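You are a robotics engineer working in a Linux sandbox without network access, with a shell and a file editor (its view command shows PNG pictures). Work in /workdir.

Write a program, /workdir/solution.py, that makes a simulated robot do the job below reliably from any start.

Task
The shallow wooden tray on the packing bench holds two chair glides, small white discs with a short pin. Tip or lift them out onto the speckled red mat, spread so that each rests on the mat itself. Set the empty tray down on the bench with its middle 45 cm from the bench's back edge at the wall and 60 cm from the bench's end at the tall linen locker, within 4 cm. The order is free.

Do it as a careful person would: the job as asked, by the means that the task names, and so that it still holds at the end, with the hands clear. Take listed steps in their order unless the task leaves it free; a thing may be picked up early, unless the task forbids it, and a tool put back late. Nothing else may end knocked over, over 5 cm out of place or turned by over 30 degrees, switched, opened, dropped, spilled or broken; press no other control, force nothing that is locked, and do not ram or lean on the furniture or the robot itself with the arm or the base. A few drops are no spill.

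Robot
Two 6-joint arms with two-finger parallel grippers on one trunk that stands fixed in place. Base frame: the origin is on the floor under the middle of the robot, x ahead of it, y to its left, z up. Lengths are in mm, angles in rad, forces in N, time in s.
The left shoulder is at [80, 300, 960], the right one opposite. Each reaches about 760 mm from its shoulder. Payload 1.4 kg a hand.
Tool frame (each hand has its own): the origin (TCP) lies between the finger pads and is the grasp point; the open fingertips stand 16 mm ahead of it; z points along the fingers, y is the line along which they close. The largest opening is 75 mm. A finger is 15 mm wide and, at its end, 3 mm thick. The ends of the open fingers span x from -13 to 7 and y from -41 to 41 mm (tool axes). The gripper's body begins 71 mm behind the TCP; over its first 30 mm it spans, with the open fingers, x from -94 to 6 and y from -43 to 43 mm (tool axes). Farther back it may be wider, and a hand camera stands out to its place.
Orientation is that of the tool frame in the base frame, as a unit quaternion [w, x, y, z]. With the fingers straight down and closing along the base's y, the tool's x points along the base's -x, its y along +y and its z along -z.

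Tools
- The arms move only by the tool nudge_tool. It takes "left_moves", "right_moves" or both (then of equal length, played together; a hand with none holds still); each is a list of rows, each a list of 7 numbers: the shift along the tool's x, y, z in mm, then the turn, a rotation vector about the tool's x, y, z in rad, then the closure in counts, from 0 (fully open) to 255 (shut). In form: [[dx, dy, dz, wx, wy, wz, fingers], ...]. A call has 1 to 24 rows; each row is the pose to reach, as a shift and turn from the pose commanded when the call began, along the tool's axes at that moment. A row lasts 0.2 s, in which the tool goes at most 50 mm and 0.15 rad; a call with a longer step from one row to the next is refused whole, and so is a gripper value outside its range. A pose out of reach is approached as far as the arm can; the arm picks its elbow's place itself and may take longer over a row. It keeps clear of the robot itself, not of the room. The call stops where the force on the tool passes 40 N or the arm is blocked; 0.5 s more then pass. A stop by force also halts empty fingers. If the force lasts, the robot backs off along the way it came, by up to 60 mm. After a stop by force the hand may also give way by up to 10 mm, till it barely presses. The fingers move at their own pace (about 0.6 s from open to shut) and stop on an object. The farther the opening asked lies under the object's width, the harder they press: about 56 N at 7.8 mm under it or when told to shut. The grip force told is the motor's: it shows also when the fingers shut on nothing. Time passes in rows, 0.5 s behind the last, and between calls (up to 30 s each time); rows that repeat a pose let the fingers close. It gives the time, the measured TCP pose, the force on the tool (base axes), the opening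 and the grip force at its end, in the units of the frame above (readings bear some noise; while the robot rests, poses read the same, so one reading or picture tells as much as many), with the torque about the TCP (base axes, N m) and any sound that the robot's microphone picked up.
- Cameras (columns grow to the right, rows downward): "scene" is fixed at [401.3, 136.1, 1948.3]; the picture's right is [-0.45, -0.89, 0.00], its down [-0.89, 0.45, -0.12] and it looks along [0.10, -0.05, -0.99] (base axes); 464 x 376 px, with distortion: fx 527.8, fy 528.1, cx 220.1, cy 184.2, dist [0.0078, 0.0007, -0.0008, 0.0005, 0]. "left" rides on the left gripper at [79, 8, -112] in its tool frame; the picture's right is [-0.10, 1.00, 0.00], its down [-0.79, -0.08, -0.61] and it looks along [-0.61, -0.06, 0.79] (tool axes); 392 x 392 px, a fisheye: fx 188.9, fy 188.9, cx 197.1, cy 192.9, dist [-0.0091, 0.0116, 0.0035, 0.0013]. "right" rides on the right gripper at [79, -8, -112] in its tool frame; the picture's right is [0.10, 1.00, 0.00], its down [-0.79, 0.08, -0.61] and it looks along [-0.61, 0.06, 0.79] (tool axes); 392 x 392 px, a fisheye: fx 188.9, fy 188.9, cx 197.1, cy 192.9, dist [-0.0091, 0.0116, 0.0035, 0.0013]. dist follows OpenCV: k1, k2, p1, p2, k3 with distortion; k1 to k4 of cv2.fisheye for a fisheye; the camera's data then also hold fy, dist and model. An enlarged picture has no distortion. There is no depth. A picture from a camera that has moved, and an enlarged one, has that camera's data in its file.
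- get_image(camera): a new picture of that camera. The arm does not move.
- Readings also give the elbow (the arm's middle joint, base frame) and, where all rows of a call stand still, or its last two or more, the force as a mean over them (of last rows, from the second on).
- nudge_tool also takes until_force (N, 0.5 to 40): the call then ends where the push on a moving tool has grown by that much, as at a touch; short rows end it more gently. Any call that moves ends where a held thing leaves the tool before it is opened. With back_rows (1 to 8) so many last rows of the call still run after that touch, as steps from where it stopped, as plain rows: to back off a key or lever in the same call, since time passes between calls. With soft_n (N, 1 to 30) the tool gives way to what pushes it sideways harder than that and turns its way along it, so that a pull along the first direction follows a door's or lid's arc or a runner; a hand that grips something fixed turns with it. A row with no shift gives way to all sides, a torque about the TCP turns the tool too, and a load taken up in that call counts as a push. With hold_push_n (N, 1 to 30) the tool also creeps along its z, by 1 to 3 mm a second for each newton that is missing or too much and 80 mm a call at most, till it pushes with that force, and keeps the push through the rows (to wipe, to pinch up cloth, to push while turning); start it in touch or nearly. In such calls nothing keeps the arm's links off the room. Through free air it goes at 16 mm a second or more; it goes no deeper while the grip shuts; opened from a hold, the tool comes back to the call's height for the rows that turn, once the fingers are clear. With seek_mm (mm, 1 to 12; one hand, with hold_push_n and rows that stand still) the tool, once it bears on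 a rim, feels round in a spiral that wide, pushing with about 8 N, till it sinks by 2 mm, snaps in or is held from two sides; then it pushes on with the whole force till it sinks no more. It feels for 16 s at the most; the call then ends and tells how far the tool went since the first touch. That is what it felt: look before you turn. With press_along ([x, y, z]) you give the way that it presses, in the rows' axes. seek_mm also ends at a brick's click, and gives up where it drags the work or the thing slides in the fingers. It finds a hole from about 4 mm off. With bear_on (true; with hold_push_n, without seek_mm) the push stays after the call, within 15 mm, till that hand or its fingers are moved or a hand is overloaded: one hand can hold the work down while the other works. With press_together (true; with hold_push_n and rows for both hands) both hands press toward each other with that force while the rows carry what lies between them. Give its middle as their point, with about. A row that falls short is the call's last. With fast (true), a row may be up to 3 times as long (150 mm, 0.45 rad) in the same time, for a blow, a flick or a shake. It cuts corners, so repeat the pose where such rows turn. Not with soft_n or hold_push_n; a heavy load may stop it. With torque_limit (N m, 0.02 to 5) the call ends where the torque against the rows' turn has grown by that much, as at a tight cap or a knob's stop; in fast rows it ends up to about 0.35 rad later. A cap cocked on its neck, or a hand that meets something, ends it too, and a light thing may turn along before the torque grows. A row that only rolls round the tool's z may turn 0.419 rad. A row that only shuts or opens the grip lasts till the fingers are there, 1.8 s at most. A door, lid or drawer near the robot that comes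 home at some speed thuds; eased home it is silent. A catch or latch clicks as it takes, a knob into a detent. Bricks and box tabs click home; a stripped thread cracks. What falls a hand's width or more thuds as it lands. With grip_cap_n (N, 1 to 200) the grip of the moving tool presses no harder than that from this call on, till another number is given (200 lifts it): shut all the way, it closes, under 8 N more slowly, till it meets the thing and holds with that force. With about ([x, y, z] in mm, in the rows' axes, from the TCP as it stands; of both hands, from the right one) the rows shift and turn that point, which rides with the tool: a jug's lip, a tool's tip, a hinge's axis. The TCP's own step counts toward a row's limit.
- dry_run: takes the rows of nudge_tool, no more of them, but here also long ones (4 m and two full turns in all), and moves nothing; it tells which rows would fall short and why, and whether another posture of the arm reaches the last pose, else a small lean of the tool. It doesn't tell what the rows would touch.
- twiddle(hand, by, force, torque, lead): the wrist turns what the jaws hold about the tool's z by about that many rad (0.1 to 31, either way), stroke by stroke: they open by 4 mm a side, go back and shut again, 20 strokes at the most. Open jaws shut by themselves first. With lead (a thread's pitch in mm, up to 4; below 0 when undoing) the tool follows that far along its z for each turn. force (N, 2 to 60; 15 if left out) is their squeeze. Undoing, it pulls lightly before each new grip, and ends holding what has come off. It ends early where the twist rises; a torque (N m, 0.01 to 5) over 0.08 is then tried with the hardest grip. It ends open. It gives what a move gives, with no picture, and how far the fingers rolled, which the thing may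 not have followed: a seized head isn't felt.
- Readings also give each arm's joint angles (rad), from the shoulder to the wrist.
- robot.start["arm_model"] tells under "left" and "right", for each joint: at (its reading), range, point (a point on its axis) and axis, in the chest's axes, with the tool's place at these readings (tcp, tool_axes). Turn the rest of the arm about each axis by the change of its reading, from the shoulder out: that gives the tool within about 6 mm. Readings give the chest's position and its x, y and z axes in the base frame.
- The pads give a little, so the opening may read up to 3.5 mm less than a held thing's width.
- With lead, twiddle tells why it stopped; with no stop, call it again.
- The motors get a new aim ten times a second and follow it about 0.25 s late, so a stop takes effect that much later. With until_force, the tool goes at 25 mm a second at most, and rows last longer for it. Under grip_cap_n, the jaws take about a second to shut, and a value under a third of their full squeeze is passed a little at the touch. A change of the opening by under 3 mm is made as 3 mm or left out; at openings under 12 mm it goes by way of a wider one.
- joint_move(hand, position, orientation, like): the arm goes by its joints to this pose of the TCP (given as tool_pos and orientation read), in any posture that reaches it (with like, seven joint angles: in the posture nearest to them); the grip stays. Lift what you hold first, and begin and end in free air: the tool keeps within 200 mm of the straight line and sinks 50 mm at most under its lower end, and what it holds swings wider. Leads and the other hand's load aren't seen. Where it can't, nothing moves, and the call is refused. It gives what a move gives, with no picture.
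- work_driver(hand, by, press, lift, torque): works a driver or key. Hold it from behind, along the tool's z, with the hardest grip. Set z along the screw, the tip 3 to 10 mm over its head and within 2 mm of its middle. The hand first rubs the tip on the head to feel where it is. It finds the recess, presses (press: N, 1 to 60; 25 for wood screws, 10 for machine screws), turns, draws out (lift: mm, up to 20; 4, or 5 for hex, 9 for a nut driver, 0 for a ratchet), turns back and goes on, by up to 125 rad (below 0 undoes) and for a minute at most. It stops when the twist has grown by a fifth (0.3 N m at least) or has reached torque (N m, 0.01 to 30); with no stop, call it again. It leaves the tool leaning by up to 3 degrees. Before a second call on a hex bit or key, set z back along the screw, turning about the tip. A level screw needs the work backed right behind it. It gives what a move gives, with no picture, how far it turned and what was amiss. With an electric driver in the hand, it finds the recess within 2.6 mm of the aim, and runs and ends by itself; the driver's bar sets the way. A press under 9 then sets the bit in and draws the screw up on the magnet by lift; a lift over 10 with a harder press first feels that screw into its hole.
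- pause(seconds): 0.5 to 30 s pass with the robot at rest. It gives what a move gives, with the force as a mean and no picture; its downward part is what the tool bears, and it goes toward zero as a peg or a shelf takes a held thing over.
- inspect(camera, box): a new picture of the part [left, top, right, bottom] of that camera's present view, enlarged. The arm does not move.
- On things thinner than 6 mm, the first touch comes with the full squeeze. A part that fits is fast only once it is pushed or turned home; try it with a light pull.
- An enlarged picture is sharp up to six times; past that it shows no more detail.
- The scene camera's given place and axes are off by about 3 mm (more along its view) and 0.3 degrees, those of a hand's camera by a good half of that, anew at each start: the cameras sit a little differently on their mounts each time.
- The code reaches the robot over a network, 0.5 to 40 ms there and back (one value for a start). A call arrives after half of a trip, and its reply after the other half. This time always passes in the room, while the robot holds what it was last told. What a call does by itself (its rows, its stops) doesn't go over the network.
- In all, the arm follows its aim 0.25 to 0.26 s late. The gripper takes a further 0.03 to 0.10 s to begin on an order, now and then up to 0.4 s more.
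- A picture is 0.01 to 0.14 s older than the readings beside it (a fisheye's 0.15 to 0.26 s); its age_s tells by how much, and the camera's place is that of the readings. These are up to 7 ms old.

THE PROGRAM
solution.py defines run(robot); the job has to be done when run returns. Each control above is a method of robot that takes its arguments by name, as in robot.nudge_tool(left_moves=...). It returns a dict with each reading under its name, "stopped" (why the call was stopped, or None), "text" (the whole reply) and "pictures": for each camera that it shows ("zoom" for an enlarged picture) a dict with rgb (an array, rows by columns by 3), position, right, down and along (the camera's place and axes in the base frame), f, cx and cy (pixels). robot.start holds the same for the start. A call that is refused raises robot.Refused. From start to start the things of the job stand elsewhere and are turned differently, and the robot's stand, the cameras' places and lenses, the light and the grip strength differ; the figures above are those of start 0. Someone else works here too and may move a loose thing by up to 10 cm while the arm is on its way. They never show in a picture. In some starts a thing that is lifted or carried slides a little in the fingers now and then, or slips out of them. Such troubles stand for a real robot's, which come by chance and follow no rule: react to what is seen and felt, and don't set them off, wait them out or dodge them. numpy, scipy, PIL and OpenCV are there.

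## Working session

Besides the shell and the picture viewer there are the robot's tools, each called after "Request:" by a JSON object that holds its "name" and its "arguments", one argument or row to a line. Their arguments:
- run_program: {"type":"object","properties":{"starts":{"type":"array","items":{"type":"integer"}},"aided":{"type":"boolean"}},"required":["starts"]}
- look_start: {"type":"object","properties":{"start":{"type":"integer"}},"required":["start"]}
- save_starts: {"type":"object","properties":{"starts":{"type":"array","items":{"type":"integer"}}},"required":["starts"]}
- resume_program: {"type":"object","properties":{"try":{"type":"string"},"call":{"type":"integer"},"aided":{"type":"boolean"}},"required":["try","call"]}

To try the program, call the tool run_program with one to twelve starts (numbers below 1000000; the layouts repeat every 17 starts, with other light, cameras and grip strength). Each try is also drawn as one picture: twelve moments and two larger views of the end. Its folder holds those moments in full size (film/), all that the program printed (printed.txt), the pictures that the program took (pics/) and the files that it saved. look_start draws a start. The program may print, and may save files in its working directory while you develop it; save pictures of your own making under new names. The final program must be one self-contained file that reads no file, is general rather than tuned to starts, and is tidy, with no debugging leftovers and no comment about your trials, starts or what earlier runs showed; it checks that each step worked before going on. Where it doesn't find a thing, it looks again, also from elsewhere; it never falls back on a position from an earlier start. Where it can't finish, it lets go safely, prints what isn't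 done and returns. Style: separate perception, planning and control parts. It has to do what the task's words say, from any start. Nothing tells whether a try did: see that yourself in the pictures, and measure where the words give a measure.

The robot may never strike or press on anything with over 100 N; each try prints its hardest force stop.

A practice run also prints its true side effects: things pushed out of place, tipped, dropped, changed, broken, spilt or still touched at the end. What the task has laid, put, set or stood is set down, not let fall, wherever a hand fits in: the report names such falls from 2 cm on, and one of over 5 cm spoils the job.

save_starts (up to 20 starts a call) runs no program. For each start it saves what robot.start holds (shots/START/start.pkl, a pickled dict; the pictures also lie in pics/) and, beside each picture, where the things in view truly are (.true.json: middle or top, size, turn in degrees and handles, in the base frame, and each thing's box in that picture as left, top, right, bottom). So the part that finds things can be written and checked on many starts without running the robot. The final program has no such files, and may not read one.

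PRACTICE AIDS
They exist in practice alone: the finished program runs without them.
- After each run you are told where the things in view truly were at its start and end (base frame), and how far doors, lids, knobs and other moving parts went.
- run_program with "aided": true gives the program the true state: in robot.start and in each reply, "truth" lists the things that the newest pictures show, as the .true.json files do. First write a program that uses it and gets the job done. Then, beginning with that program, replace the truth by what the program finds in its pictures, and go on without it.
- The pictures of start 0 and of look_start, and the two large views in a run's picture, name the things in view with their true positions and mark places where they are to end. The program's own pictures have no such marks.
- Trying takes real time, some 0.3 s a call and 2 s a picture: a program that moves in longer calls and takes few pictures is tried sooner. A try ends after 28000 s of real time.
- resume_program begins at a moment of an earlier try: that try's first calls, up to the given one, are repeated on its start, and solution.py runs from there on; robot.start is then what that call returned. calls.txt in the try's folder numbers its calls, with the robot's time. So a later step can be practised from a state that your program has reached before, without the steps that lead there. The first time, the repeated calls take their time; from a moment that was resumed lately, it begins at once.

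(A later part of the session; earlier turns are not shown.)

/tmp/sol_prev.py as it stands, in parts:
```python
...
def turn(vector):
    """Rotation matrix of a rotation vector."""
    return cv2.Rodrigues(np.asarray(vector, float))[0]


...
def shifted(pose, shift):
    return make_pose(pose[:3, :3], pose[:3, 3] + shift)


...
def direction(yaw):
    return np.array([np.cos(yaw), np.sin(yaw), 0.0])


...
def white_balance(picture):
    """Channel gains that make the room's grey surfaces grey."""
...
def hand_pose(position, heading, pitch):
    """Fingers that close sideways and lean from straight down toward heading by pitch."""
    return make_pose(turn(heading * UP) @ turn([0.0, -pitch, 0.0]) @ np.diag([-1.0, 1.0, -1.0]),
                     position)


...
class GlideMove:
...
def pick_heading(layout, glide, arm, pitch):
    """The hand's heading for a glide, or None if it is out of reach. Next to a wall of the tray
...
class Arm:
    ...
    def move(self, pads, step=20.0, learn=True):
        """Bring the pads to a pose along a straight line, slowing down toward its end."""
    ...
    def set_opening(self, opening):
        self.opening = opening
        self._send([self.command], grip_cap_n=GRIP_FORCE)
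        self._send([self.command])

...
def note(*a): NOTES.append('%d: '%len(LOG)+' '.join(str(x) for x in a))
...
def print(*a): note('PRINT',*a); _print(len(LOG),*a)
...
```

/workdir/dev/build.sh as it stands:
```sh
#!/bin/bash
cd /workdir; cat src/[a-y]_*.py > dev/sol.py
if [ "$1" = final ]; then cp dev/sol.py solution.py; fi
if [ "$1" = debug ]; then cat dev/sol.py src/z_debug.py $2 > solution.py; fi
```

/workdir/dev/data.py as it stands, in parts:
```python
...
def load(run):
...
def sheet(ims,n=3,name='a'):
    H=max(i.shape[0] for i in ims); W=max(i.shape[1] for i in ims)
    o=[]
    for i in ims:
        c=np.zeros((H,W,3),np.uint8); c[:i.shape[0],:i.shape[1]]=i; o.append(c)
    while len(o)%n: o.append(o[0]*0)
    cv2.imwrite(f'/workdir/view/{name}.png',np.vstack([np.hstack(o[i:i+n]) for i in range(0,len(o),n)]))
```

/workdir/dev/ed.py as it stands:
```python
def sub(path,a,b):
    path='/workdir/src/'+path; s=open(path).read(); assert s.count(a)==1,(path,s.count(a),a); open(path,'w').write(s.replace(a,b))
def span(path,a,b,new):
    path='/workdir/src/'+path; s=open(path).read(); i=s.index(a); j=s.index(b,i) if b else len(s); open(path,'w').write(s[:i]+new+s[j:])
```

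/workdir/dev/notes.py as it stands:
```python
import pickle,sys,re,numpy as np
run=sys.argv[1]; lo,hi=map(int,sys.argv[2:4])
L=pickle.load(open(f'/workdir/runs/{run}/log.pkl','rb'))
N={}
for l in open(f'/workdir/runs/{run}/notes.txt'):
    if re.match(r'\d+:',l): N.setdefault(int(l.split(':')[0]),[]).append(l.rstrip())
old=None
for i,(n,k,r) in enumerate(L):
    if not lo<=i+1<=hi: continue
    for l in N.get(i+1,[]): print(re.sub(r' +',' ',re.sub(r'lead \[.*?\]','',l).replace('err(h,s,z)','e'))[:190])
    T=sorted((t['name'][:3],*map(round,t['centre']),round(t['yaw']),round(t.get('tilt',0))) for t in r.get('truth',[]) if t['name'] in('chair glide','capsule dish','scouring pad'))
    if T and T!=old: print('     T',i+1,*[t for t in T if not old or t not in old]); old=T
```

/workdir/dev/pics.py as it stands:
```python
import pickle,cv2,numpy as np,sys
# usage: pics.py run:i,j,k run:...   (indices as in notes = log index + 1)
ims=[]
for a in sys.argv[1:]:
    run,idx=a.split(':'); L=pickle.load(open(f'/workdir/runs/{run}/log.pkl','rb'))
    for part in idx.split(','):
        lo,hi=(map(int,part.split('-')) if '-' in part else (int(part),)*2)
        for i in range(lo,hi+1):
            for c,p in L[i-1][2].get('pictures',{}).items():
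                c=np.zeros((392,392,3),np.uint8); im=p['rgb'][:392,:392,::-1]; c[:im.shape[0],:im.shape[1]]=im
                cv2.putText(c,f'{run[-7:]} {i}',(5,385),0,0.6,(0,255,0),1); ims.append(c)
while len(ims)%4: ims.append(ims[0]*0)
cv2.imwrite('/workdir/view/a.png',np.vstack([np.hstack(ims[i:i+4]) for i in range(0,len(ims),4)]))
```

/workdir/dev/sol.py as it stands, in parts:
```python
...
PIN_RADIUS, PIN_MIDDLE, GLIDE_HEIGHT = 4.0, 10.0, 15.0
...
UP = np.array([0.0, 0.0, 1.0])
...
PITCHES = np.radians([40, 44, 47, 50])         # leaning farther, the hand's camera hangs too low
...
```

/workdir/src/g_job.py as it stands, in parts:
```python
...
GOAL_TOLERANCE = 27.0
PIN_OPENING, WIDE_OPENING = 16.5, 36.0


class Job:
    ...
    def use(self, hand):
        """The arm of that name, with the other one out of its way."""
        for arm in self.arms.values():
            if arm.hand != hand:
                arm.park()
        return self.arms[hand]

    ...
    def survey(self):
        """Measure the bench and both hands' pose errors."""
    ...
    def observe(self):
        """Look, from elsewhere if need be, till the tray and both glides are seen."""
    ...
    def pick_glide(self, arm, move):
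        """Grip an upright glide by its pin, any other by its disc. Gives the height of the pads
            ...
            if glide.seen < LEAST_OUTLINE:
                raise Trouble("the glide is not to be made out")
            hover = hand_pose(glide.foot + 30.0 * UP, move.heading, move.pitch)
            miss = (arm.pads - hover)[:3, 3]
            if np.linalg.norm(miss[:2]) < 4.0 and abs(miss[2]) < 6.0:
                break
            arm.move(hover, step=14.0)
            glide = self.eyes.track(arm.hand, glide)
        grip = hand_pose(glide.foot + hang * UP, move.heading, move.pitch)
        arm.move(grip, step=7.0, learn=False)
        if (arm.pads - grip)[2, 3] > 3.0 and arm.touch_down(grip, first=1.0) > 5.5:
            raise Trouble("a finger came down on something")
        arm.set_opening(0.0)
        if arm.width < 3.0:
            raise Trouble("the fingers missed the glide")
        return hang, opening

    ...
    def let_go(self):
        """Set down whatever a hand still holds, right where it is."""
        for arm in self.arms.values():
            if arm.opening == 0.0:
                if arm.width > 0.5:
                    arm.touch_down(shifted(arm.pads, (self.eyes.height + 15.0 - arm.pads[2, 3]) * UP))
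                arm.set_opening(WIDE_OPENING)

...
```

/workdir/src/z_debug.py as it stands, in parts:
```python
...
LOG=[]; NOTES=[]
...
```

Request:
{"name": "resume_program", "arguments": {
  "try": "012_start37",
  "call": 42,
  "aided": true
}}

```text
start 37: the program ran to its end; ended at 51 s after 9 calls; force stops 0; side effects: none; picture: runs/015_start37/film.png
truly, at the start (base frame, mm): chair glide middle [565.0, 100.0, 871.0], turned 90.0 degrees; scouring pad middle [562.0, -110.0, 865.0], turned -18.0 degrees; chair glide middle [565.0, 40.0, 871.0], turned 90.0 degrees; capsule dish middle [565.0, 70.0, 869.0], turned 90.0 degrees; packing bench top [570.0, 100.0, 860.0], turned -90.0 degrees; rechargeable battery middle [478.0, -290.0, 871.0], turned -90.0 degrees; rechargeable battery middle [497.0, -290.0, 871.0], turned -90.0 degrees; battery tray middle [505.0, -290.0, 867.0], turned -90.0 degrees; rechargeable battery middle [516.0, -290.0, 871.0], turned -90.0 degrees; rechargeable battery middle [535.0, -290.0, 871.0], turned -90.0 degrees; battery test key middle [600.0, -285.0, 880.0], slid to -0.0 (shut 0.0, open 2.0); battery tester middle [618.0, -250.0, 874.0], turned -90.0 degrees; soap drawer middle [655.0, -140.0, 727.0], slid to -0.0 (shut 0.0, open 330.0); host's key card middle [715.0, -50.0, 861.0], turned 90.0 degrees; charge key middle [828.0, -252.0, 880.0], slid to -0.0 (shut 0.0, open 2.0)
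truly, at the end (base frame, mm): chair glide middle [565.0, 100.0, 871.0], turned 90.0 degrees; scouring pad middle [562.0, -110.0, 865.0], turned -18.0 degrees; chair glide middle [597.0, 31.0, 871.0], turned 93.0 degrees; capsule dish middle [565.0, 70.0, 869.0], turned 90.0 degrees; packing bench top [570.0, 100.0, 860.0], turned -90.0 degrees; host's key card middle [715.0, -50.0, 861.0], turned 90.0 degrees; tester contact spring middle [637.0, -226.0, 884.0], slid to -0.0 (shut 0.0, open 4.0); battery tester middle [618.0, -250.0, 874.0], turned -90.0 degrees; rechargeable battery middle [535.0, -290.0, 871.0], turned -90.0 degrees; battery test key middle [600.0, -285.0, 880.0], slid to -0.0 (shut 0.0, open 2.0); rechargeable battery middle [516.0, -290.0, 871.0], turned -90.0 degrees; rechargeable battery middle [497.0, -290.0, 871.0], turned -90.0 degrees; battery tray middle [505.0, -290.0, 867.0], turned -90.0 degrees; rechargeable battery middle [478.0, -290.0, 871.0], turned -90.0 degrees; soap drawer middle [655.0, -140.0, 727.0], slid to -0.0 (shut 0.0, open 330.0); seal time dial middle [800.0, 214.0, 886.0], turned to 0.0 degrees (shut 0.0, open 200.0)
truly, parts that move: battery test key slides from 0 (shut) to 2 (open) mm: -0 at the start, -0 to -0 on the way, -0 at the end; soap drawer slides from 0 (shut) to 330 (open) mm: -0 at the start, -0 to -0 on the way, -0 at the end; charge key slides from 0 (shut) to 2 (open) mm: -0 at the start, -0 to -0 on the way, -0 at the end; seal time dial turns from 0 (shut) to 200 (open) degrees: 0 at the start, 0 to 0 on the way, 0 at the end; sealer arm turns from -32 (shut) to 0 (open) degrees: -32 at the start, -32 to -32 on the way, -32 at the end; tester contact spring slides from 0 (shut) to 4 (open) mm: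 -0 at the start, -0 to -0 on the way, -0 at the end
refused it found no way there; nothing moved
```

```bash
cd /workdir/dev && cat > t_peek.py <<'EOF'
from data import *
ims=[]
for run in sys.argv[1:]:
    s,out=pickle.load(open(f'/workdir/runs/{run}/peek.pkl','rb'))
    for r in out:
        if 'zoom' in r['pictures']: ims.append(cv2.resize(r['pictures']['zoom']['rgb'][:,:,::-1],(450,450)))
sheet(ims,3)
EOF
python t_peek.py 013_start42 014_start41 015_start37
```

```text
(no output)
```

View /workdir/view/a.png

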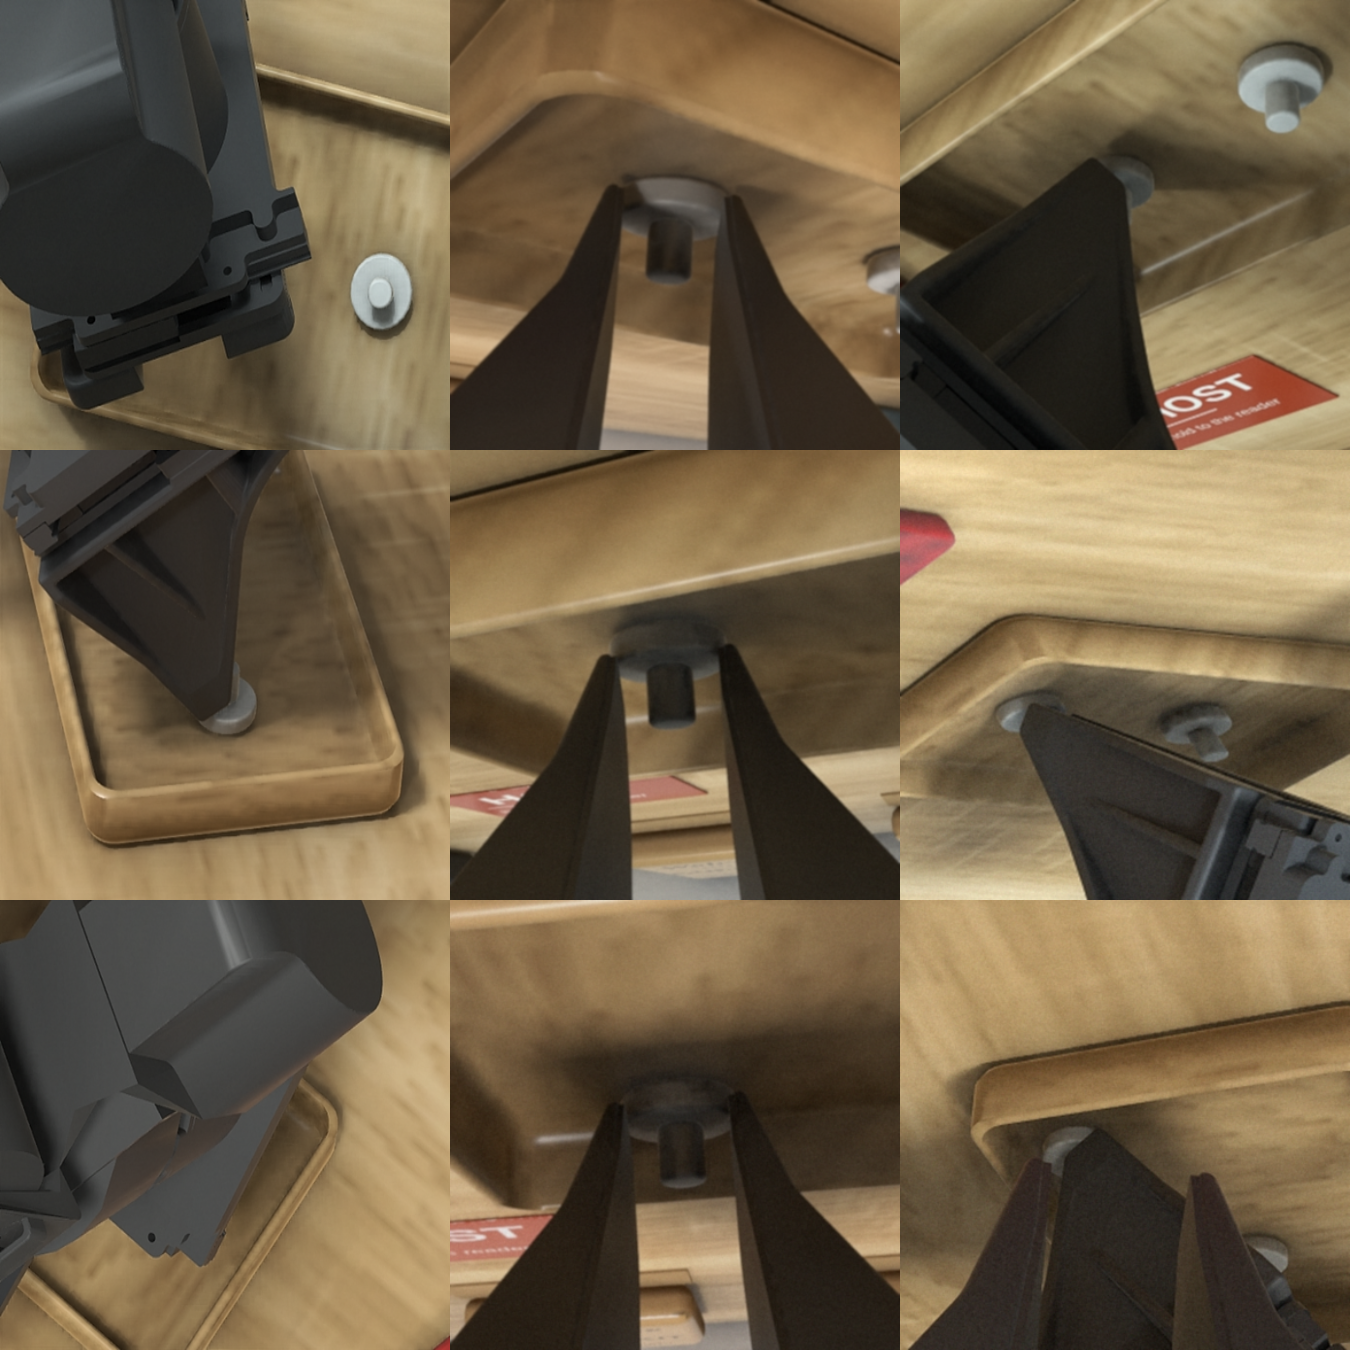

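```bash
cd /workdir/dev && cat > /tmp/e2.py <<'EOF'
from ed import *
sub('g_job.py','''        grip = hand_pose(glide.foot + hang * UP, move.heading, move.pitch)
''','''        grip = hand_pose(glide.foot + hang * UP + GRIP_DEPTH * direction(move.heading),
                         move.heading, move.pitch)
''')
sub('g_job.py','PIN_OPENING, WIDE_OPENING = 16.5, 36.0\n','PIN_OPENING, WIDE_OPENING = 16.5, 36.0\nGRIP_DEPTH = 4.0                               # the pads reach that far past a glide\'s middle\n')
EOF
PYTHONPATH=$PYTHONPATH:. python /tmp/e2.py; cat > x_window.py <<'EOF'

def _true():
    for n,k,r in LOG[::-1]:
        g=[t for t in r.get('truth',[]) if t['name']=='chair glide']
        if len(g)==2: return np.array([t['centre'] for t in g])
def _exp(self):
    global GRIP_DEPTH, PIN_MIDDLE, PIN_OPENING
    self.survey(); PIN_OPENING=15.0
    for i,off in enumerate((3,9,6,0,12,9,3,-3,6,12)):
        GRIP_DEPTH=off
        try:
            lay=self.observe(); lay.glides.sort(key=lambda g:g[1])
            g=lay.glides[i%len(lay.glides)]; opts=[]
            for hand in (('right','left') if i%4==0 else ('left','right')):
                for p in PITCHES[i%2:]:
                    h=pick_heading(lay,g,self.arms[hand].kinematics,p)
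                    if h is not None: opts.append(GlideMove(hand,p,h,g,g,True))
            m=opts[0]; arm=self.use(m.hand); n0=len(LOG); res='ok'
            try: self.pick_glide(arm,m)
            except Trouble as e: res=str(e)[:22]
            w=arm.width
            def at(i):
                for n,k,r in LOG[:i+1][::-1]:
                    G=[np.array(t['centre'],float) for t in r.get('truth',[]) if t['name']=='chair glide']
                    G=[x for x in G if np.linalg.norm((x-g)[:2])<45]
                    if G: return min(G,key=lambda x:np.linalg.norm((x-g)[:2]))
                return g*np.nan
            a,b,c=at(n0+3),at(len(LOG)-3),at(len(LOG)-1); R=turn(-m.heading*UP)
            e=[l for l in NOTES if ' T lead' in l][-1].split('err(h,s,z)')[1].split('T')[0]
            tilt=''
            if res=='ok':
                arm.move(shifted(arm.pads,14*UP),7); tilt='lift %s w %s'%(at(len(LOG)-1)[2]-c[2],arm.width); arm.move(shifted(arm.pads,(c[2]-at(len(LOG)-1)[2]+1)*UP),7,learn=False)
            note('EXP off',off,m.hand,round(np.degrees(m.pitch)),res,'w',w,'err',e,'desc',(R@(b-a)).round(),'close',(R@(c-b)).round(),tilt)
            arm.set_opening(30.0)
        except (Trouble,self.robot.Refused) as e: note('EXP trouble',e); self.let_go()
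Job.run=_exp
EOF
./build.sh debug dev/x_window.py
```

```text
(no output)
```

Request:
{"name": "run_program", "arguments": {
  "starts": [37,41,42,18,36],
  "aided": true
}}

```text
start 37: the program ran to its end; ended at 261 s after 210 calls; force stops 0; side effects: none; picture: runs/016_start37/film.png
truly, at the start (base frame, mm): chair glide middle [565.0, 100.0, 871.0], turned 90.0 degrees; scouring pad middle [562.0, -110.0, 865.0], turned -18.0 degrees; chair glide middle [565.0, 40.0, 871.0], turned 90.0 degrees; capsule dish middle [565.0, 70.0, 869.0], turned 90.0 degrees; packing bench top [570.0, 100.0, 860.0], turned -90.0 degrees; rechargeable battery middle [478.0, -290.0, 871.0], turned -90.0 degrees; rechargeable battery middle [497.0, -290.0, 871.0], turned -90.0 degrees; battery tray middle [505.0, -290.0, 867.0], turned -90.0 degrees; rechargeable battery middle [516.0, -290.0, 871.0], turned -90.0 degrees; rechargeable battery middle [535.0, -290.0, 871.0], turned -90.0 degrees; battery test key middle [600.0, -285.0, 880.0], slid to -0.0 (shut 0.0, open 2.0); battery tester middle [618.0, -250.0, 874.0], turned -90.0 degrees; soap drawer middle [655.0, -140.0, 727.0], slid to -0.0 (shut 0.0, open 330.0); host's key card middle [715.0, -50.0, 861.0], turned 90.0 degrees; charge key middle [828.0, -252.0, 880.0], slid to -0.0 (shut 0.0, open 2.0)
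truly, at the end (base frame, mm): chair glide middle [569.0, 113.0, 871.0], turned 91.0 degrees; scouring pad middle [562.0, -110.0, 865.0], turned -18.0 degrees; chair glide middle [559.0, 39.0, 871.0], turned 83.0 degrees; capsule dish middle [565.0, 70.0, 869.0], turned 90.0 degrees; packing bench top [570.0, 100.0, 860.0], turned -90.0 degrees; host's key card middle [715.0, -50.0, 861.0], turned 90.0 degrees; seal time dial middle [800.0, 214.0, 886.0], turned to 0.0 degrees (shut 0.0, open 200.0); rechargeable battery middle [478.0, -290.0, 871.0], turned -90.0 degrees; rechargeable battery middle [497.0, -290.0, 871.0], turned -90.0 degrees; tablet drawer middle [655.0, 320.0, 727.0], slid to 0.0 (shut 0.0, open 330.0); battery tray middle [505.0, -290.0, 867.0], turned -90.0 degrees; rechargeable battery middle [516.0, -290.0, 871.0], turned -90.0 degrees; rechargeable battery middle [535.0, -290.0, 871.0], turned -90.0 degrees; bag sealer middle [722.0, 370.0, 902.0], turned -90.0 degrees; welcome kit pouch middle [865.0, 100.0, 869.0], turned 90.0 degrees; soap drawer middle [655.0, -140.0, 727.0], slid to -0.0 (shut 0.0, open 330.0)
truly, parts that move: battery test key slides from 0 (shut) to 2 (open) mm: -0 at the start, -0 to -0 on the way, -0 at the end; soap drawer slides from 0 (shut) to 330 (open) mm: -0 at the start, -0 to -0 on the way, -0 at the end; charge key slides from 0 (shut) to 2 (open) mm: -0 at the start, -0 to -0 on the way, -0 at the end; seal time dial turns from 0 (shut) to 200 (open) degrees: 0 at the start, 0 to 0 on the way, 0 at the end; sealer arm turns from -32 (shut) to 0 (open) degrees: -32 at the start, -32 to -32 on the way, -32 at the end; tablet drawer slides from 0 (shut) to 330 (open) mm: 0 at the start, 0 to 0 on the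 way, 0 at the end

start 41: the program ran to its end; ended at 238 s after 193 calls; force stops 0; side effects: none; picture: runs/016_start41/film.png
truly, at the start (base frame, mm): chair glide middle [621.0, 200.0, 871.0], turned 90.0 degrees; scouring pad middle [596.0, -12.0, 865.0], turned -5.0 degrees; chair glide middle [621.0, 140.0, 871.0], turned 90.0 degrees; capsule dish middle [621.0, 170.0, 869.0], turned 90.0 degrees; packing bench top [570.0, 200.0, 860.0], turned -90.0 degrees; rechargeable battery middle [534.0, -190.0, 871.0], turned -90.0 degrees; rechargeable battery middle [553.0, -190.0, 871.0], turned -90.0 degrees; battery tray middle [561.0, -190.0, 867.0], turned -90.0 degrees; rechargeable battery middle [572.0, -190.0, 871.0], turned -90.0 degrees; rechargeable battery middle [591.0, -190.0, 871.0], turned -90.0 degrees; battery test key middle [656.0, -185.0, 880.0], slid to -0.0 (shut 0.0, open 2.0); battery tester middle [674.0, -150.0, 874.0], turned -90.0 degrees; tablet drawer middle [655.0, 420.0, 727.0], slid to 0.0 (shut 0.0, open 330.0); linen locker door middle [568.0, -610.0, 955.0], turned to 0.0 degrees (shut 0.0, open 88.0); bag sealer middle [722.0, 470.0, 902.0], turned -90.0 degrees; refill beaker middle [560.0, 650.0, 900.0], turned -90.0 degrees
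truly, at the end (base frame, mm): chair glide middle [617.0, 201.0, 871.0], turned 89.0 degrees; scouring pad middle [596.0, -12.0, 865.0], turned -5.0 degrees; chair glide middle [609.0, 149.0, 871.0], turned 93.0 degrees; capsule dish middle [621.0, 170.0, 869.0], turned 90.0 degrees; packing bench top [570.0, 200.0, 860.0], turned -90.0 degrees; seal time dial middle [800.0, 314.0, 886.0], turned to 0.0 degrees (shut 0.0, open 200.0); host's key card middle [771.0, 50.0, 861.0], turned 90.0 degrees; tablet drawer middle [655.0, 420.0, 727.0], slid to 0.0 (shut 0.0, open 330.0); bag sealer middle [722.0, 470.0, 902.0], turned -90.0 degrees; soap drawer middle [655.0, -40.0, 727.0], slid to -0.0 (shut 0.0, open 330.0); welcome kit pouch middle [921.0, 200.0, 869.0], turned 90.0 degrees; rechargeable battery middle [534.0, -190.0, 871.0], turned -90.0 degrees; welcome kit pouch middle [921.0, 70.0, 869.0], turned 90.0 degrees; rechargeable battery middle [553.0, -190.0, 871.0], turned -90.0 degrees; sealer arm middle [800.0, 463.0, 1023.0], turned to -32.0 degrees (shut -32.0, open 0.0); battery tray middle [561.0, -190.0, 867.0], turned -90.0 degrees
truly, parts that move: battery test key slides from 0 (shut) to 2 (open) mm: -0 at the start, -0 to -0 on the way, -0 at the end; tablet drawer slides from 0 (shut) to 330 (open) mm: 0 at the start, 0 to 0 on the way, 0 at the end; linen locker door turns from 0 (shut) to 88 (open) degrees: 0 at the start, 0 to 0 on the way, 0 at the end; soap drawer slides from 0 (shut) to 330 (open) mm: -0 at the start, -0 to -0 on the way, -0 at the end; charge key slides from 0 (shut) to 2 (open) mm: -0 at the start, -0 to -0 on the way, -0 at the end; seal time dial turns from 0 (shut) to 200 (open) degrees: 0 at the start, 0 to 0 on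 the way, 0 at the end; sealer arm turns from -32 (shut) to 0 (open) degrees: -32 at the start, -32 to -32 on the way, -32 at the end

start 42: the program ran to its end; ended at 238 s after 187 calls; force stops 0; side effects: none; picture: runs/016_start42/film.png
truly, at the start (base frame, mm): chair glide middle [600.0, 68.0, 871.0], turned 90.0 degrees; scouring pad middle [562.0, -126.0, 865.0], turned 161.0 degrees; chair glide middle [600.0, 8.0, 871.0], turned 90.0 degrees; capsule dish middle [600.0, 38.0, 869.0], turned 90.0 degrees; packing bench top [570.0, 100.0, 860.0], turned -90.0 degrees; rechargeable battery middle [513.0, -322.0, 871.0], turned -90.0 degrees; rechargeable battery middle [532.0, -322.0, 871.0], turned -90.0 degrees; battery tray middle [540.0, -322.0, 867.0], turned -90.0 degrees; rechargeable battery middle [551.0, -322.0, 871.0], turned -90.0 degrees; rechargeable battery middle [570.0, -322.0, 871.0], turned -90.0 degrees; battery test key middle [635.0, -317.0, 880.0], slid to -0.0 (shut 0.0, open 2.0); battery tester middle [653.0, -282.0, 874.0], turned -90.0 degrees; refill beaker middle [560.0, 550.0, 900.0], turned -90.0 degrees; tablet drawer middle [655.0, 320.0, 727.0], slid to 0.0 (shut 0.0, open 330.0); soap drawer middle [655.0, -140.0, 727.0], slid to -0.0 (shut 0.0, open 330.0); bag sealer middle [722.0, 370.0, 902.0], turned -90.0 degrees
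truly, at the end (base frame, mm): chair glide middle [571.0, 92.0, 871.0], turned 85.0 degrees; scouring pad middle [562.0, -126.0, 865.0], turned 161.0 degrees; chair glide middle [591.0, 8.0, 871.0], turned 93.0 degrees; capsule dish middle [600.0, 38.0, 869.0], turned 90.0 degrees; packing bench top [570.0, 100.0, 860.0], turned -90.0 degrees; host's key card middle [750.0, -82.0, 861.0], turned 90.0 degrees; seal time dial middle [800.0, 214.0, 886.0], turned to 0.0 degrees (shut 0.0, open 200.0); soap drawer middle [655.0, -140.0, 727.0], slid to -0.0 (shut 0.0, open 330.0); rechargeable battery middle [513.0, -322.0, 871.0], turned -90.0 degrees; tablet drawer middle [655.0, 320.0, 727.0], slid to 0.0 (shut 0.0, open 330.0); rechargeable battery middle [532.0, -322.0, 871.0], turned -90.0 degrees; battery tray middle [540.0, -322.0, 867.0], turned -90.0 degrees; rechargeable battery middle [551.0, -322.0, 871.0], turned -90.0 degrees; bag sealer middle [722.0, 370.0, 902.0], turned -90.0 degrees; rechargeable battery middle [570.0, -322.0, 871.0], turned -90.0 degrees; welcome kit pouch middle [900.0, 68.0, 869.0], turned 90.0 degrees
truly, parts that move: battery test key slides from 0 (shut) to 2 (open) mm: -0 at the start, -0 to -0 on the way, -0 at the end; tablet drawer slides from 0 (shut) to 330 (open) mm: 0 at the start, 0 to 0 on the way, 0 at the end; soap drawer slides from 0 (shut) to 330 (open) mm: -0 at the start, -0 to -0 on the way, -0 at the end; charge key slides from 0 (shut) to 2 (open) mm: -0 at the start, -0 to -0 on the way, -0 at the end; seal time dial turns from 0 (shut) to 200 (open) degrees: 0 at the start, 0 to 0 on the way, 0 at the end; sealer arm turns from -32 (shut) to 0 (open) degrees: -32 at the start, -32 to -32 on the way,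 -32 at the end

start 18: the program ran to its end; ended at 271 s after 212 calls; force stops 0; side effects: capsule dish is still touched; picture: runs/016_start18/film.png
truly, at the start (base frame, mm): chair glide middle [570.0, 150.0, 871.0], turned 90.0 degrees; scouring pad middle [577.0, -78.0, 865.0], turned 1.0 degrees; chair glide middle [570.0, 90.0, 871.0], turned 90.0 degrees; capsule dish middle [570.0, 120.0, 869.0], turned 90.0 degrees; packing bench top [570.0, 150.0, 860.0], turned -90.0 degrees; rechargeable battery middle [483.0, -240.0, 871.0], turned -90.0 degrees; rechargeable battery middle [502.0, -240.0, 871.0], turned -90.0 degrees; battery tray middle [510.0, -240.0, 867.0], turned -90.0 degrees; rechargeable battery middle [521.0, -240.0, 871.0], turned -90.0 degrees; rechargeable battery middle [540.0, -240.0, 871.0], turned -90.0 degrees; battery test key middle [605.0, -235.0, 880.0], slid to -0.0 (shut 0.0, open 2.0); battery tester middle [623.0, -200.0, 874.0], turned -90.0 degrees; tablet drawer middle [655.0, 370.0, 727.0], slid to 0.0 (shut 0.0, open 330.0); refill beaker middle [560.0, 600.0, 900.0], turned -90.0 degrees; bag sealer middle [722.0, 420.0, 902.0], turned -90.0 degrees; soap drawer middle [655.0, -90.0, 727.0], slid to -0.0 (shut 0.0, open 330.0)
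truly, at the end (base frame, mm): chair glide middle [555.0, 156.0, 871.0], turned 85.0 degrees; scouring pad middle [577.0, -78.0, 865.0], turned 1.0 degrees; chair glide middle [570.0, 101.0, 871.0], turned 91.0 degrees; capsule dish middle [571.0, 121.0, 869.0], turned 90.0 degrees; packing bench top [570.0, 150.0, 860.0], turned -90.0 degrees; host's key card middle [720.0, 0.0, 861.0], turned 90.0 degrees; seal time dial middle [800.0, 264.0, 886.0], turned to 0.0 degrees (shut 0.0, open 200.0); rechargeable battery middle [483.0, -240.0, 871.0], turned -90.0 degrees; tablet drawer middle [655.0, 370.0, 727.0], slid to 0.0 (shut 0.0, open 330.0); rechargeable battery middle [502.0, -240.0, 871.0], turned -90.0 degrees; battery tray middle [510.0, -240.0, 867.0], turned -90.0 degrees; soap drawer middle [655.0, -90.0, 727.0], slid to -0.0 (shut 0.0, open 330.0); rechargeable battery middle [521.0, -240.0, 871.0], turned -90.0 degrees; bag sealer middle [722.0, 420.0, 902.0], turned -90.0 degrees; rechargeable battery middle [540.0, -240.0, 871.0], turned -90.0 degrees; welcome kit pouch middle [870.0, 150.0, 869.0], turned 90.0 degrees
truly, parts that move: battery test key slides from 0 (shut) to 2 (open) mm: -0 at the start, -0 to -0 on the way, -0 at the end; tablet drawer slides from 0 (shut) to 330 (open) mm: 0 at the start, 0 to 0 on the way, 0 at the end; soap drawer slides from 0 (shut) to 330 (open) mm: -0 at the start, -0 to -0 on the way, -0 at the end; linen locker door turns from 0 (shut) to 88 (open) degrees: 0 at the start, 0 to 0 on the way, 0 at the end; charge key slides from 0 (shut) to 2 (open) mm: -0 at the start, -0 to -0 on the way, -0 at the end; seal time dial turns from 0 (shut) to 200 (open) degrees: 0 at the start, 0 to 0 on the way, 0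 at the end; sealer arm turns from -32 (shut) to 0 (open) degrees: -32 at the start, -32 to -32 on the way, -32 at the end

start 36: the program ran to its end; ended at 28 s after 23 calls; force stops 0; side effects: none; picture: runs/016_start36/film.png
truly, at the start (base frame, mm): chair glide middle [600.0, 107.0, 871.0], turned 90.0 degrees; scouring pad middle [533.0, -120.0, 864.0], turned 107.0 degrees; chair glide middle [600.0, 47.0, 871.0], turned 90.0 degrees; capsule dish middle [600.0, 77.0, 869.0], turned 90.0 degrees; packing bench top [570.0, 150.0, 860.0], turned -90.0 degrees; rechargeable battery middle [513.0, -283.0, 871.0], turned -90.0 degrees; rechargeable battery middle [532.0, -283.0, 871.0], turned -90.0 degrees; battery tray middle [540.0, -283.0, 867.0], turned -90.0 degrees; rechargeable battery middle [551.0, -283.0, 871.0], turned -90.0 degrees; rechargeable battery middle [570.0, -283.0, 871.0], turned -90.0 degrees; battery test key middle [635.0, -278.0, 880.0], slid to -0.0 (shut 0.0, open 2.0); battery tester middle [653.0, -243.0, 874.0], turned -90.0 degrees; soap drawer middle [655.0, -90.0, 727.0], slid to -0.0 (shut 0.0, open 330.0); linen locker door middle [568.0, -660.0, 955.0], turned to 0.0 degrees (shut 0.0, open 88.0); host's key card middle [750.0, -43.0, 861.0], turned 90.0 degrees; charge key middle [828.0, -202.0, 880.0], slid to -0.0 (shut 0.0, open 2.0)
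truly, at the end (base frame, mm): chair glide middle [600.0, 107.0, 871.0], turned 90.0 degrees; scouring pad middle [533.0, -120.0, 864.0], turned 107.0 degrees; chair glide middle [600.0, 47.0, 871.0], turned 90.0 degrees; capsule dish middle [600.0, 77.0, 869.0], turned 90.0 degrees; packing bench top [570.0, 150.0, 860.0], turned -90.0 degrees; host's key card middle [750.0, -43.0, 861.0], turned 90.0 degrees; soap drawer middle [655.0, -90.0, 727.0], slid to -0.0 (shut 0.0, open 330.0); battery tester middle [653.0, -243.0, 874.0], turned -90.0 degrees; battery test key middle [635.0, -278.0, 880.0], slid to -0.0 (shut 0.0, open 2.0); rechargeable battery middle [570.0, -283.0, 871.0], turned -90.0 degrees; rechargeable battery middle [551.0, -283.0, 871.0], turned -90.0 degrees; rechargeable battery middle [532.0, -283.0, 871.0], turned -90.0 degrees; battery tray middle [540.0, -283.0, 867.0], turned -90.0 degrees; rechargeable battery middle [513.0, -283.0, 871.0], turned -90.0 degrees; seal time dial middle [800.0, 264.0, 886.0], turned to 0.0 degrees (shut 0.0, open 200.0); charge key middle [828.0, -202.0, 880.0], slid to -0.0 (shut 0.0, open 2.0)
truly, parts that move: battery test key slides from 0 (shut) to 2 (open) mm: -0 at the start, -0 to -0 on the way, -0 at the end; soap drawer slides from 0 (shut) to 330 (open) mm: -0 at the start, -0 to -0 on the way, -0 at the end; linen locker door turns from 0 (shut) to 88 (open) degrees: 0 at the start, 0 to 0 on the way, 0 at the end; charge key slides from 0 (shut) to 2 (open) mm: -0 at the start, -0 to -0 on the way, -0 at the end; seal time dial turns from 0 (shut) to 200 (open) degrees: 0 at the start, 0 to 0 on the way, 0 at the end
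Traceback (most recent call last):
  File "solution.py", line 1363, in run
    try: _run(_Spy(robot))
         ~~~~^^^^^^^^^^^^^
  File "solution.py", line 1320, in run
    Job(robot).run()
    ~~~~~~~~~~~~~~^^
  File "solution.py", line 1395, in _exp
    e=[l for l in NOTES if ' T lead' in l][-1].split('err(h,s,z)')[1].split('T')[0]
      ~~~~~~~~~~~~~~~~~~~~~~~~~~~~~~~~~~~~^^^^
IndexError: list index out of range
```

```bash
cd /workdir/runs && for f in 016_*/notes.txt; do grep EXP $f | sed "s/^/${f:9:2} /; s/  */ /g; s/EXP //"; done | sort -k4,4n -s; cd ../dev; python notes.py 016_start36 15 30; python pics.py 016_start36:18-24
```

```text
18 168: off -3 left 44 ok w 7.0 err [ 1.6 -0.1 1.4] desc [0. 0. 0.] close [1. 2. 1.] lift 12.0 w 7.0
37 168: off -3 left 44 ok w 6.4 err [2.1 2. 1.8] desc [0. 0. 0.] close [0. 2. 1.] lift 11.0 w 6.4
41 158: off -3 left 44 ok w 6.5 err [0.1 0. 1.3] desc [0. 0. 0.] close [ 0. -1. 1.] lift 10.0 w 6.5
42 148: off -3 left 44 the glide is no longer w 14.9 err [ 0.1 -1.8 -3.3] desc [0. 0. 0.] close [0. 0. 0.] 
18 89: off 0 left 44 ok w 7.0 err [ 0.3 -0.2 1.5] desc [0. 0. 0.] close [1. 0. 1.] lift 11.0 w 7.0
37 89: off 0 left 44 ok w 6.5 err [1.5 0.6 1.8] desc [1. 0. 0.] close [2. 2. 1.] lift 13.0 w 6.5
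41 88: off 0 left 44 ok w 6.8 err [ 1.3 -0.1 2.3] desc [0. 0. 0.] close [0. 0. 0.] lift 9.0 w 6.8
42 83: off 0 left 44 the glide is no longer w 14.8 err [0. 0.4 4.3] desc [0. 0. 0.] close [0. 0. 0.] 
18 35: off 3 right 47 ok w 7.0 err [0. 1.6 2.7] desc [1. 0. 0.] close [0. 4. 0.] lift 13.0 w 7.0
18 150: off 3 left 40 ok w 7.0 err [ 0.6 -1.7 0.2] desc [0. 0. 0.] close [ 2. -0. 1.] lift 9.0 w 7.0
37 33: off 3 right 40 ok w 6.4 err [ 0.6 -0.2 1.3] desc [0. 0. 0.] close [0. 0. 1.] lift 12.0 w 6.4
37 150: off 3 left 40 ok w 6.5 err [ 0.4 -0.4 0.5] desc [0. 0. 0.] close [ 0. -1. 1.] lift 9.0 w 6.4
41 32: off 3 left 40 ok w 6.5 err [-0. 0.6 2.2] desc [0. 0. 0.] close [1. 1. 1.] lift 13.0 w 6.5
41 140: off 3 left 40 ok w 6.2 err [-0.1 0.6 -0.8] desc [0. 0. 0.] close [ 1. -1. 1.] lift 11.0 w 6.2
42 35: off 3 right 40 ok w 6.7 err [-1. 0.9 1.2] desc [ 1. -0. 0.] close [1. 2. 1.] lift 10.0 w 6.7
42 139: off 3 left 40 ok w 6.7 err [ 0.5 -0.4 0.5] desc [ 0. -1. 0.] close [ 0. -2. 1.] lift 11.0 w 6.7
18 71: off 6 left 40 ok w 6.7 err [0.5 0.9 1.4] desc [0. 0. 0.] close [1. 0. 1.] lift 7.0 w 6.7
18 189: off 6 right 47 ok w 6.7 err [0.2 0.1 2.7] desc [0. 0. 0.] close [-1. 2. 1.] lift 10.0 w 6.7
37 71: off 6 left 40 ok w 6.6 err [-0.4 -1.2 1. ] desc [0. 0. 0.] close [ 0. -1. 1.] lift 8.0 w 6.6
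37 189: off 6 right 40 ok w 6.6 err [-1.2 2. 1.2] desc [1. 1. 0.] close [0. 2. 1.] lift 8.0 w 6.6
41 70: off 6 left 40 ok w 6.5 err [3.8 0.7 4. ] desc [-0. 1. 0.] close [1. 1. 1.] lift 12.0 w 6.5
41 176: off 6 left 40 ok w 6.5 err [-1.2 1. -0.4] desc [1. 0. 0.] close [-0. 1. 0.] lift 11.0 w 6.5
42 74: off 6 left 40 ok w 6.8 err [ 3. -0. 1.6] desc [ 1. -0. 0.] close [ 0. -2. 1.] lift 11.0 w 6.7
42 168: off 6 right 40 ok w 6.7 err [-0.1 -0.8 1.8] desc [0. 0. 0.] close [0. 2. 1.] lift 8.0 w 6.7
18 53: off 9 left 44 the fingers missed the w 0.0 err [-1.4 0.1 -0.9] desc [0. 0. 0.] close [-11. -4. 0.] 
18 132: off 9 left 44 the fingers missed the w 0.0 err [ 9.4 -0.8 6.7] desc [1. 1. 0.] close [-4. -1. 0.] 
37 53: off 9 left 44 ok w 6.3 err [-0.2 1.4 1.8] desc [ 1. -1. 0.] close [2. 2. 1.] lift 10.0 w 6.3
37 132: off 9 left 44 ok w 6.0 err [6.1 0.2 6.6] desc [-2. 2. 0.] close [-3. -0. 1.] lift 10.0 w 6.0
41 50: off 9 left 44 ok w 6.5 err [-0.7 0.1 0.3] desc [0. 0. 0.] close [1. 0. 1.] lift 9.0 w 6.5
41 122: off 9 left 44 ok w 6.8 err [-0.9 0.5 1.3] desc [0. 0. 0.] close [0. 0. 1.] lift 8.0 w 6.8
42 55: off 9 left 44 ok w 6.5 err [0.2 0.6 1. ] desc [-1. -0. 0.] close [ 1. -2. 1.] lift 11.0 w 6.5
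42 121: off 9 left 44 the fingers missed the w 0.0 err [-0.3 0.9 0.2] desc [0. 0. 0.] close [0. 0. 0.] 
18 110: off 12 right 50 ok w 6.2 err [-1.2 1.9 -0.8] desc [0. 0. 0.] close [0. 4. 1.] lift 13.0 w 6.2
18 211: off 12 left 44 the fingers missed the w 0.0 err [ 8.3 -1. 6.5] desc [1. 0. 0.] close [-1. -0. 0.] 
37 108: off 12 right 40 the fingers missed the w 0.0 err [-0.1 0. -1. ] desc [0. 0. 0.] close [-2. -1. 0.] 
37 209: off 12 left 44 ok w 6.0 err [-0.2 1.2 0.1] desc [0. 0. 0.] close [1. 3. 1.] lift 11.0 w 6.0
41 104: off 12 left 40 the fingers missed the w 0.0 err [-0.1 -0.9 1.1] desc [0. 0. 0.] close [-16. -0. 0.] 
41 192: off 12 left 44 the fingers missed the w 0.0 err [ 1.2 -1.1 2.2] desc [0. 0. 0.] close [0. 0. 0.] 
42 103: off 12 right 40 ok w 6.7 err [-0.3 1.1 1.9] desc [0. 0. 0.] close [2. 1. 1.] lift 12.0 w 6.7
42 186: off 12 left 44 the fingers missed the w 0.0 err [ 0.3 -0. -0. ] desc [0. 0. 0.] close [0. 0. 0.] 
     T 15 ('cap', 600, 77, 869, 90, 0) ('cha', 600, 47, 871, 90, 0) ('cha', 600, 107, 871, 90, 0) ('sco', 533, -120, 864, 107, 0)
16: survey goal [529.2 281.3 860. ] {'front': array([472.5, 0. , 31.7]), 'back': array([980.]), 'end': array([-320.1])}
19: look left True mat [ 531.8 -120.2 -72.9] tray [593.5 77. -90. ] gl [597. 46.6 864. ] [597.9 105.9 864. ] [ 645.2 -250.1 860. ] E [0.4 0.2 0.4 0.9 3.4 2. ]
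23: move r [571.8 30.4 964. ] e [1.8 0.6 0.1] w 14.8 J3 0.93
24: look right False mat [ 531.8 -120.2 -72.9] tray [593.5 77. -90. ] gl E [-0.4 -0.5 1.6 -4.2 1.9 -8. ]
24: Traceback (most recent call last):
```

View /workdir/view/a.png

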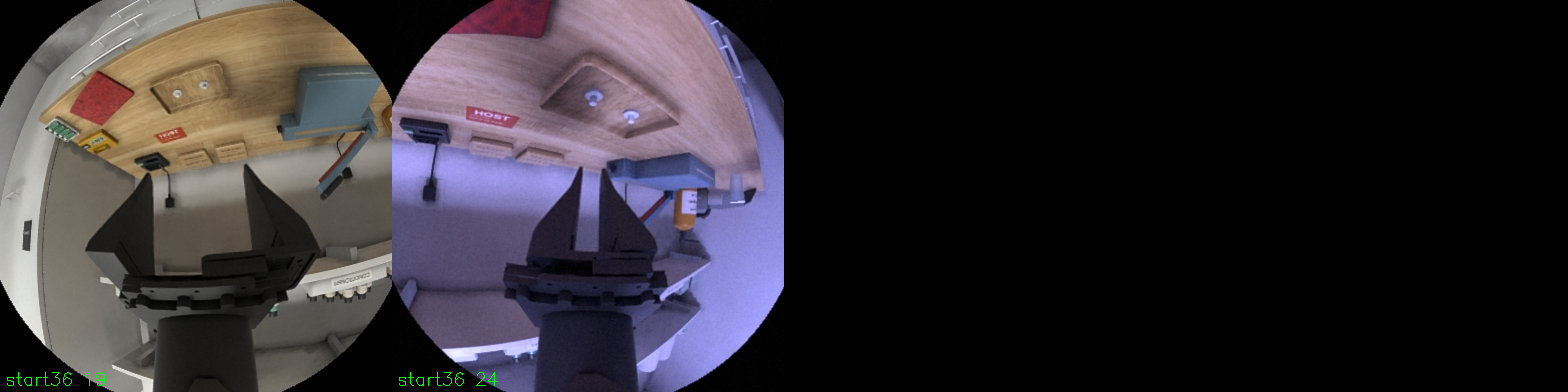

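```bash
cd /workdir/dev && python - <<'EOF'
from data import *
for run in ('016_start36','012_start36'):
    L=pickle.load(open(f'/workdir/runs/{run}/log.pkl','rb'))
    print({c:white_balance(p).round(2).tolist() for c,p in L[0][2]['pictures'].items()})
EOF
python notes.py 012_start36 0 22; python notes.py 016_start42 75 84;  python notes.py 016_start42 142 149; python pics.py 016_start36:1-17 016_start42:79-84,146-148
```

```text
{'scene': [0.97, 1.0, 1.03], 'right': [0.93, 1.12, 0.96], 'left': [0.99, 0.99, 1.02]}
{'scene': [0.97, 1.0, 1.03], 'right': [0.93, 1.12, 0.96], 'left': [0.99, 0.99, 1.02]}
     T 1 ('cap', 600, 77, 869, 90, 0) ('cha', 600, 47, 871, 90, 0) ('cha', 600, 107, 871, 90, 0) ('sco', 533, -120, 864, 107, 0)
4: move r [ 388.9 -300.2 905. ] e [-1.3 0.1 -0.2] w 74.9 J3 1.57
5: move r [ 337.6 -300.1 970. ] e [-0.5 0.4 1.5] w 74.9 J3 1.59
16: survey goal [529.2 281.3 860. ] {'front': array([472.4, 0. , 31.6]), 'back': array([979.9]), 'end': array([-320.1])}
19: look left True mat [ 531.9 -119.9 -72.7] tray [593.5 78. -91. ] gl [595. 106.3 864. ] [597. 46.6 864. ] [ 645.4 -233.6 860. ] E [0.4 0.1 0.3 0.9 3.6 3. ]
20: PLAN left 40 [597. 46.6 864. ] [510.5 -84.6 869. ] True
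21: move l [569.9 59.4 964. ] e [ 0.2 0.8 -4. ] w 16.8 J3 1.05
22: look left True mat [ 532.9 -120.3 -73. ] tray [593.5 78. -91. ] gl [597.6 104.8 864. ] [598. 45.4 864. ] E [-0.2 -0. 0.4 0.8 1.8 1.9]
     T 75 ('cap', 600, 38, 869, 90, 0) ('cha', 571, 92, 871, 85, 0) ('cha', 596, 7, 871, 93, 0) ('sco', 562, -126, 865, 161, 0)
76: opening 30.0 -> 29.5 grip 0.1
77: move l [601.2 3.9 905. ] e [-0.7 0.5 1.3] w 29.5 J3 0.85
78: move l [557. 28.7 970. ] e [0.8 0.9 2.8] w 29.5 J3 1.08
81: look left True mat [ 563.9 -128.8 -18.9] tray [598.8 37.5 -91. ] gl [596.9 4.8 864. ] [573.2 91.9 864. ] [ 686.4 -309.7 860. ] E [ 1.7 0.8 -4.4 -1.7 3.7 -3.3]
82: move l [545.4 103.2 964. ] e [ 1.4 -0.6 -1.8] w 14.8 J3 1.49
83: look left True mat [ 564.9 -130. -18.9] tray [598.8 37.5 -91. ] gl [597.2 3.7 864. ] [ 706.8 -347.7 860. ] E [ 1.3 0.5 -4.3 -0. 3.4 -0.6]
83: EXP off 0 left 44 the glide is no longer w 14.8 err [0. 0.4 4.3] desc [0. 0. 0.] close [0. 0. 0.]
142: move l [593.7 0.7 905. ] e [ 0.8 -0.3 -1. ] w 29.7 J3 0.89
     T 142 ('cap', 600, 38, 869, 90, 0) ('cha', 571, 92, 871, 85, 0) ('cha', 594, 4, 871, 93, 0) ('sco', 562, -126, 865, 161, 0)
143: move l [550.7 24.6 970. ] e [-0.6 -0.9 -1.5] w 29.7 J3 1.09
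146: look left True mat [ 564. -128.9 -18.8] tray [598.8 46.5 -90. ] gl [571. 91.4 864. ] [596.5 1.4 864. ] [ 688. -312.4 860. ] E [ 1.6 0.9 -4.4 -2.2 3.3 -3.1]
147: move l [543.2 102.8 964. ] e [-0.1 0.1 -1.5] w 14.9 J3 1.51
148: look left True mat [ 564.5 -130.8 -18.9] tray [598.8 46.5 -90. ] gl [596.4 -1.1 864. ] E [ 1.3 0.5 -4.2 -0.7 2.1 -0.7]
148: EXP off -3 left 44 the glide is no longer w 14.9 err [ 0.1 -1.8 -3.3] desc [0. 0. 0.] close [0. 0. 0.]
```

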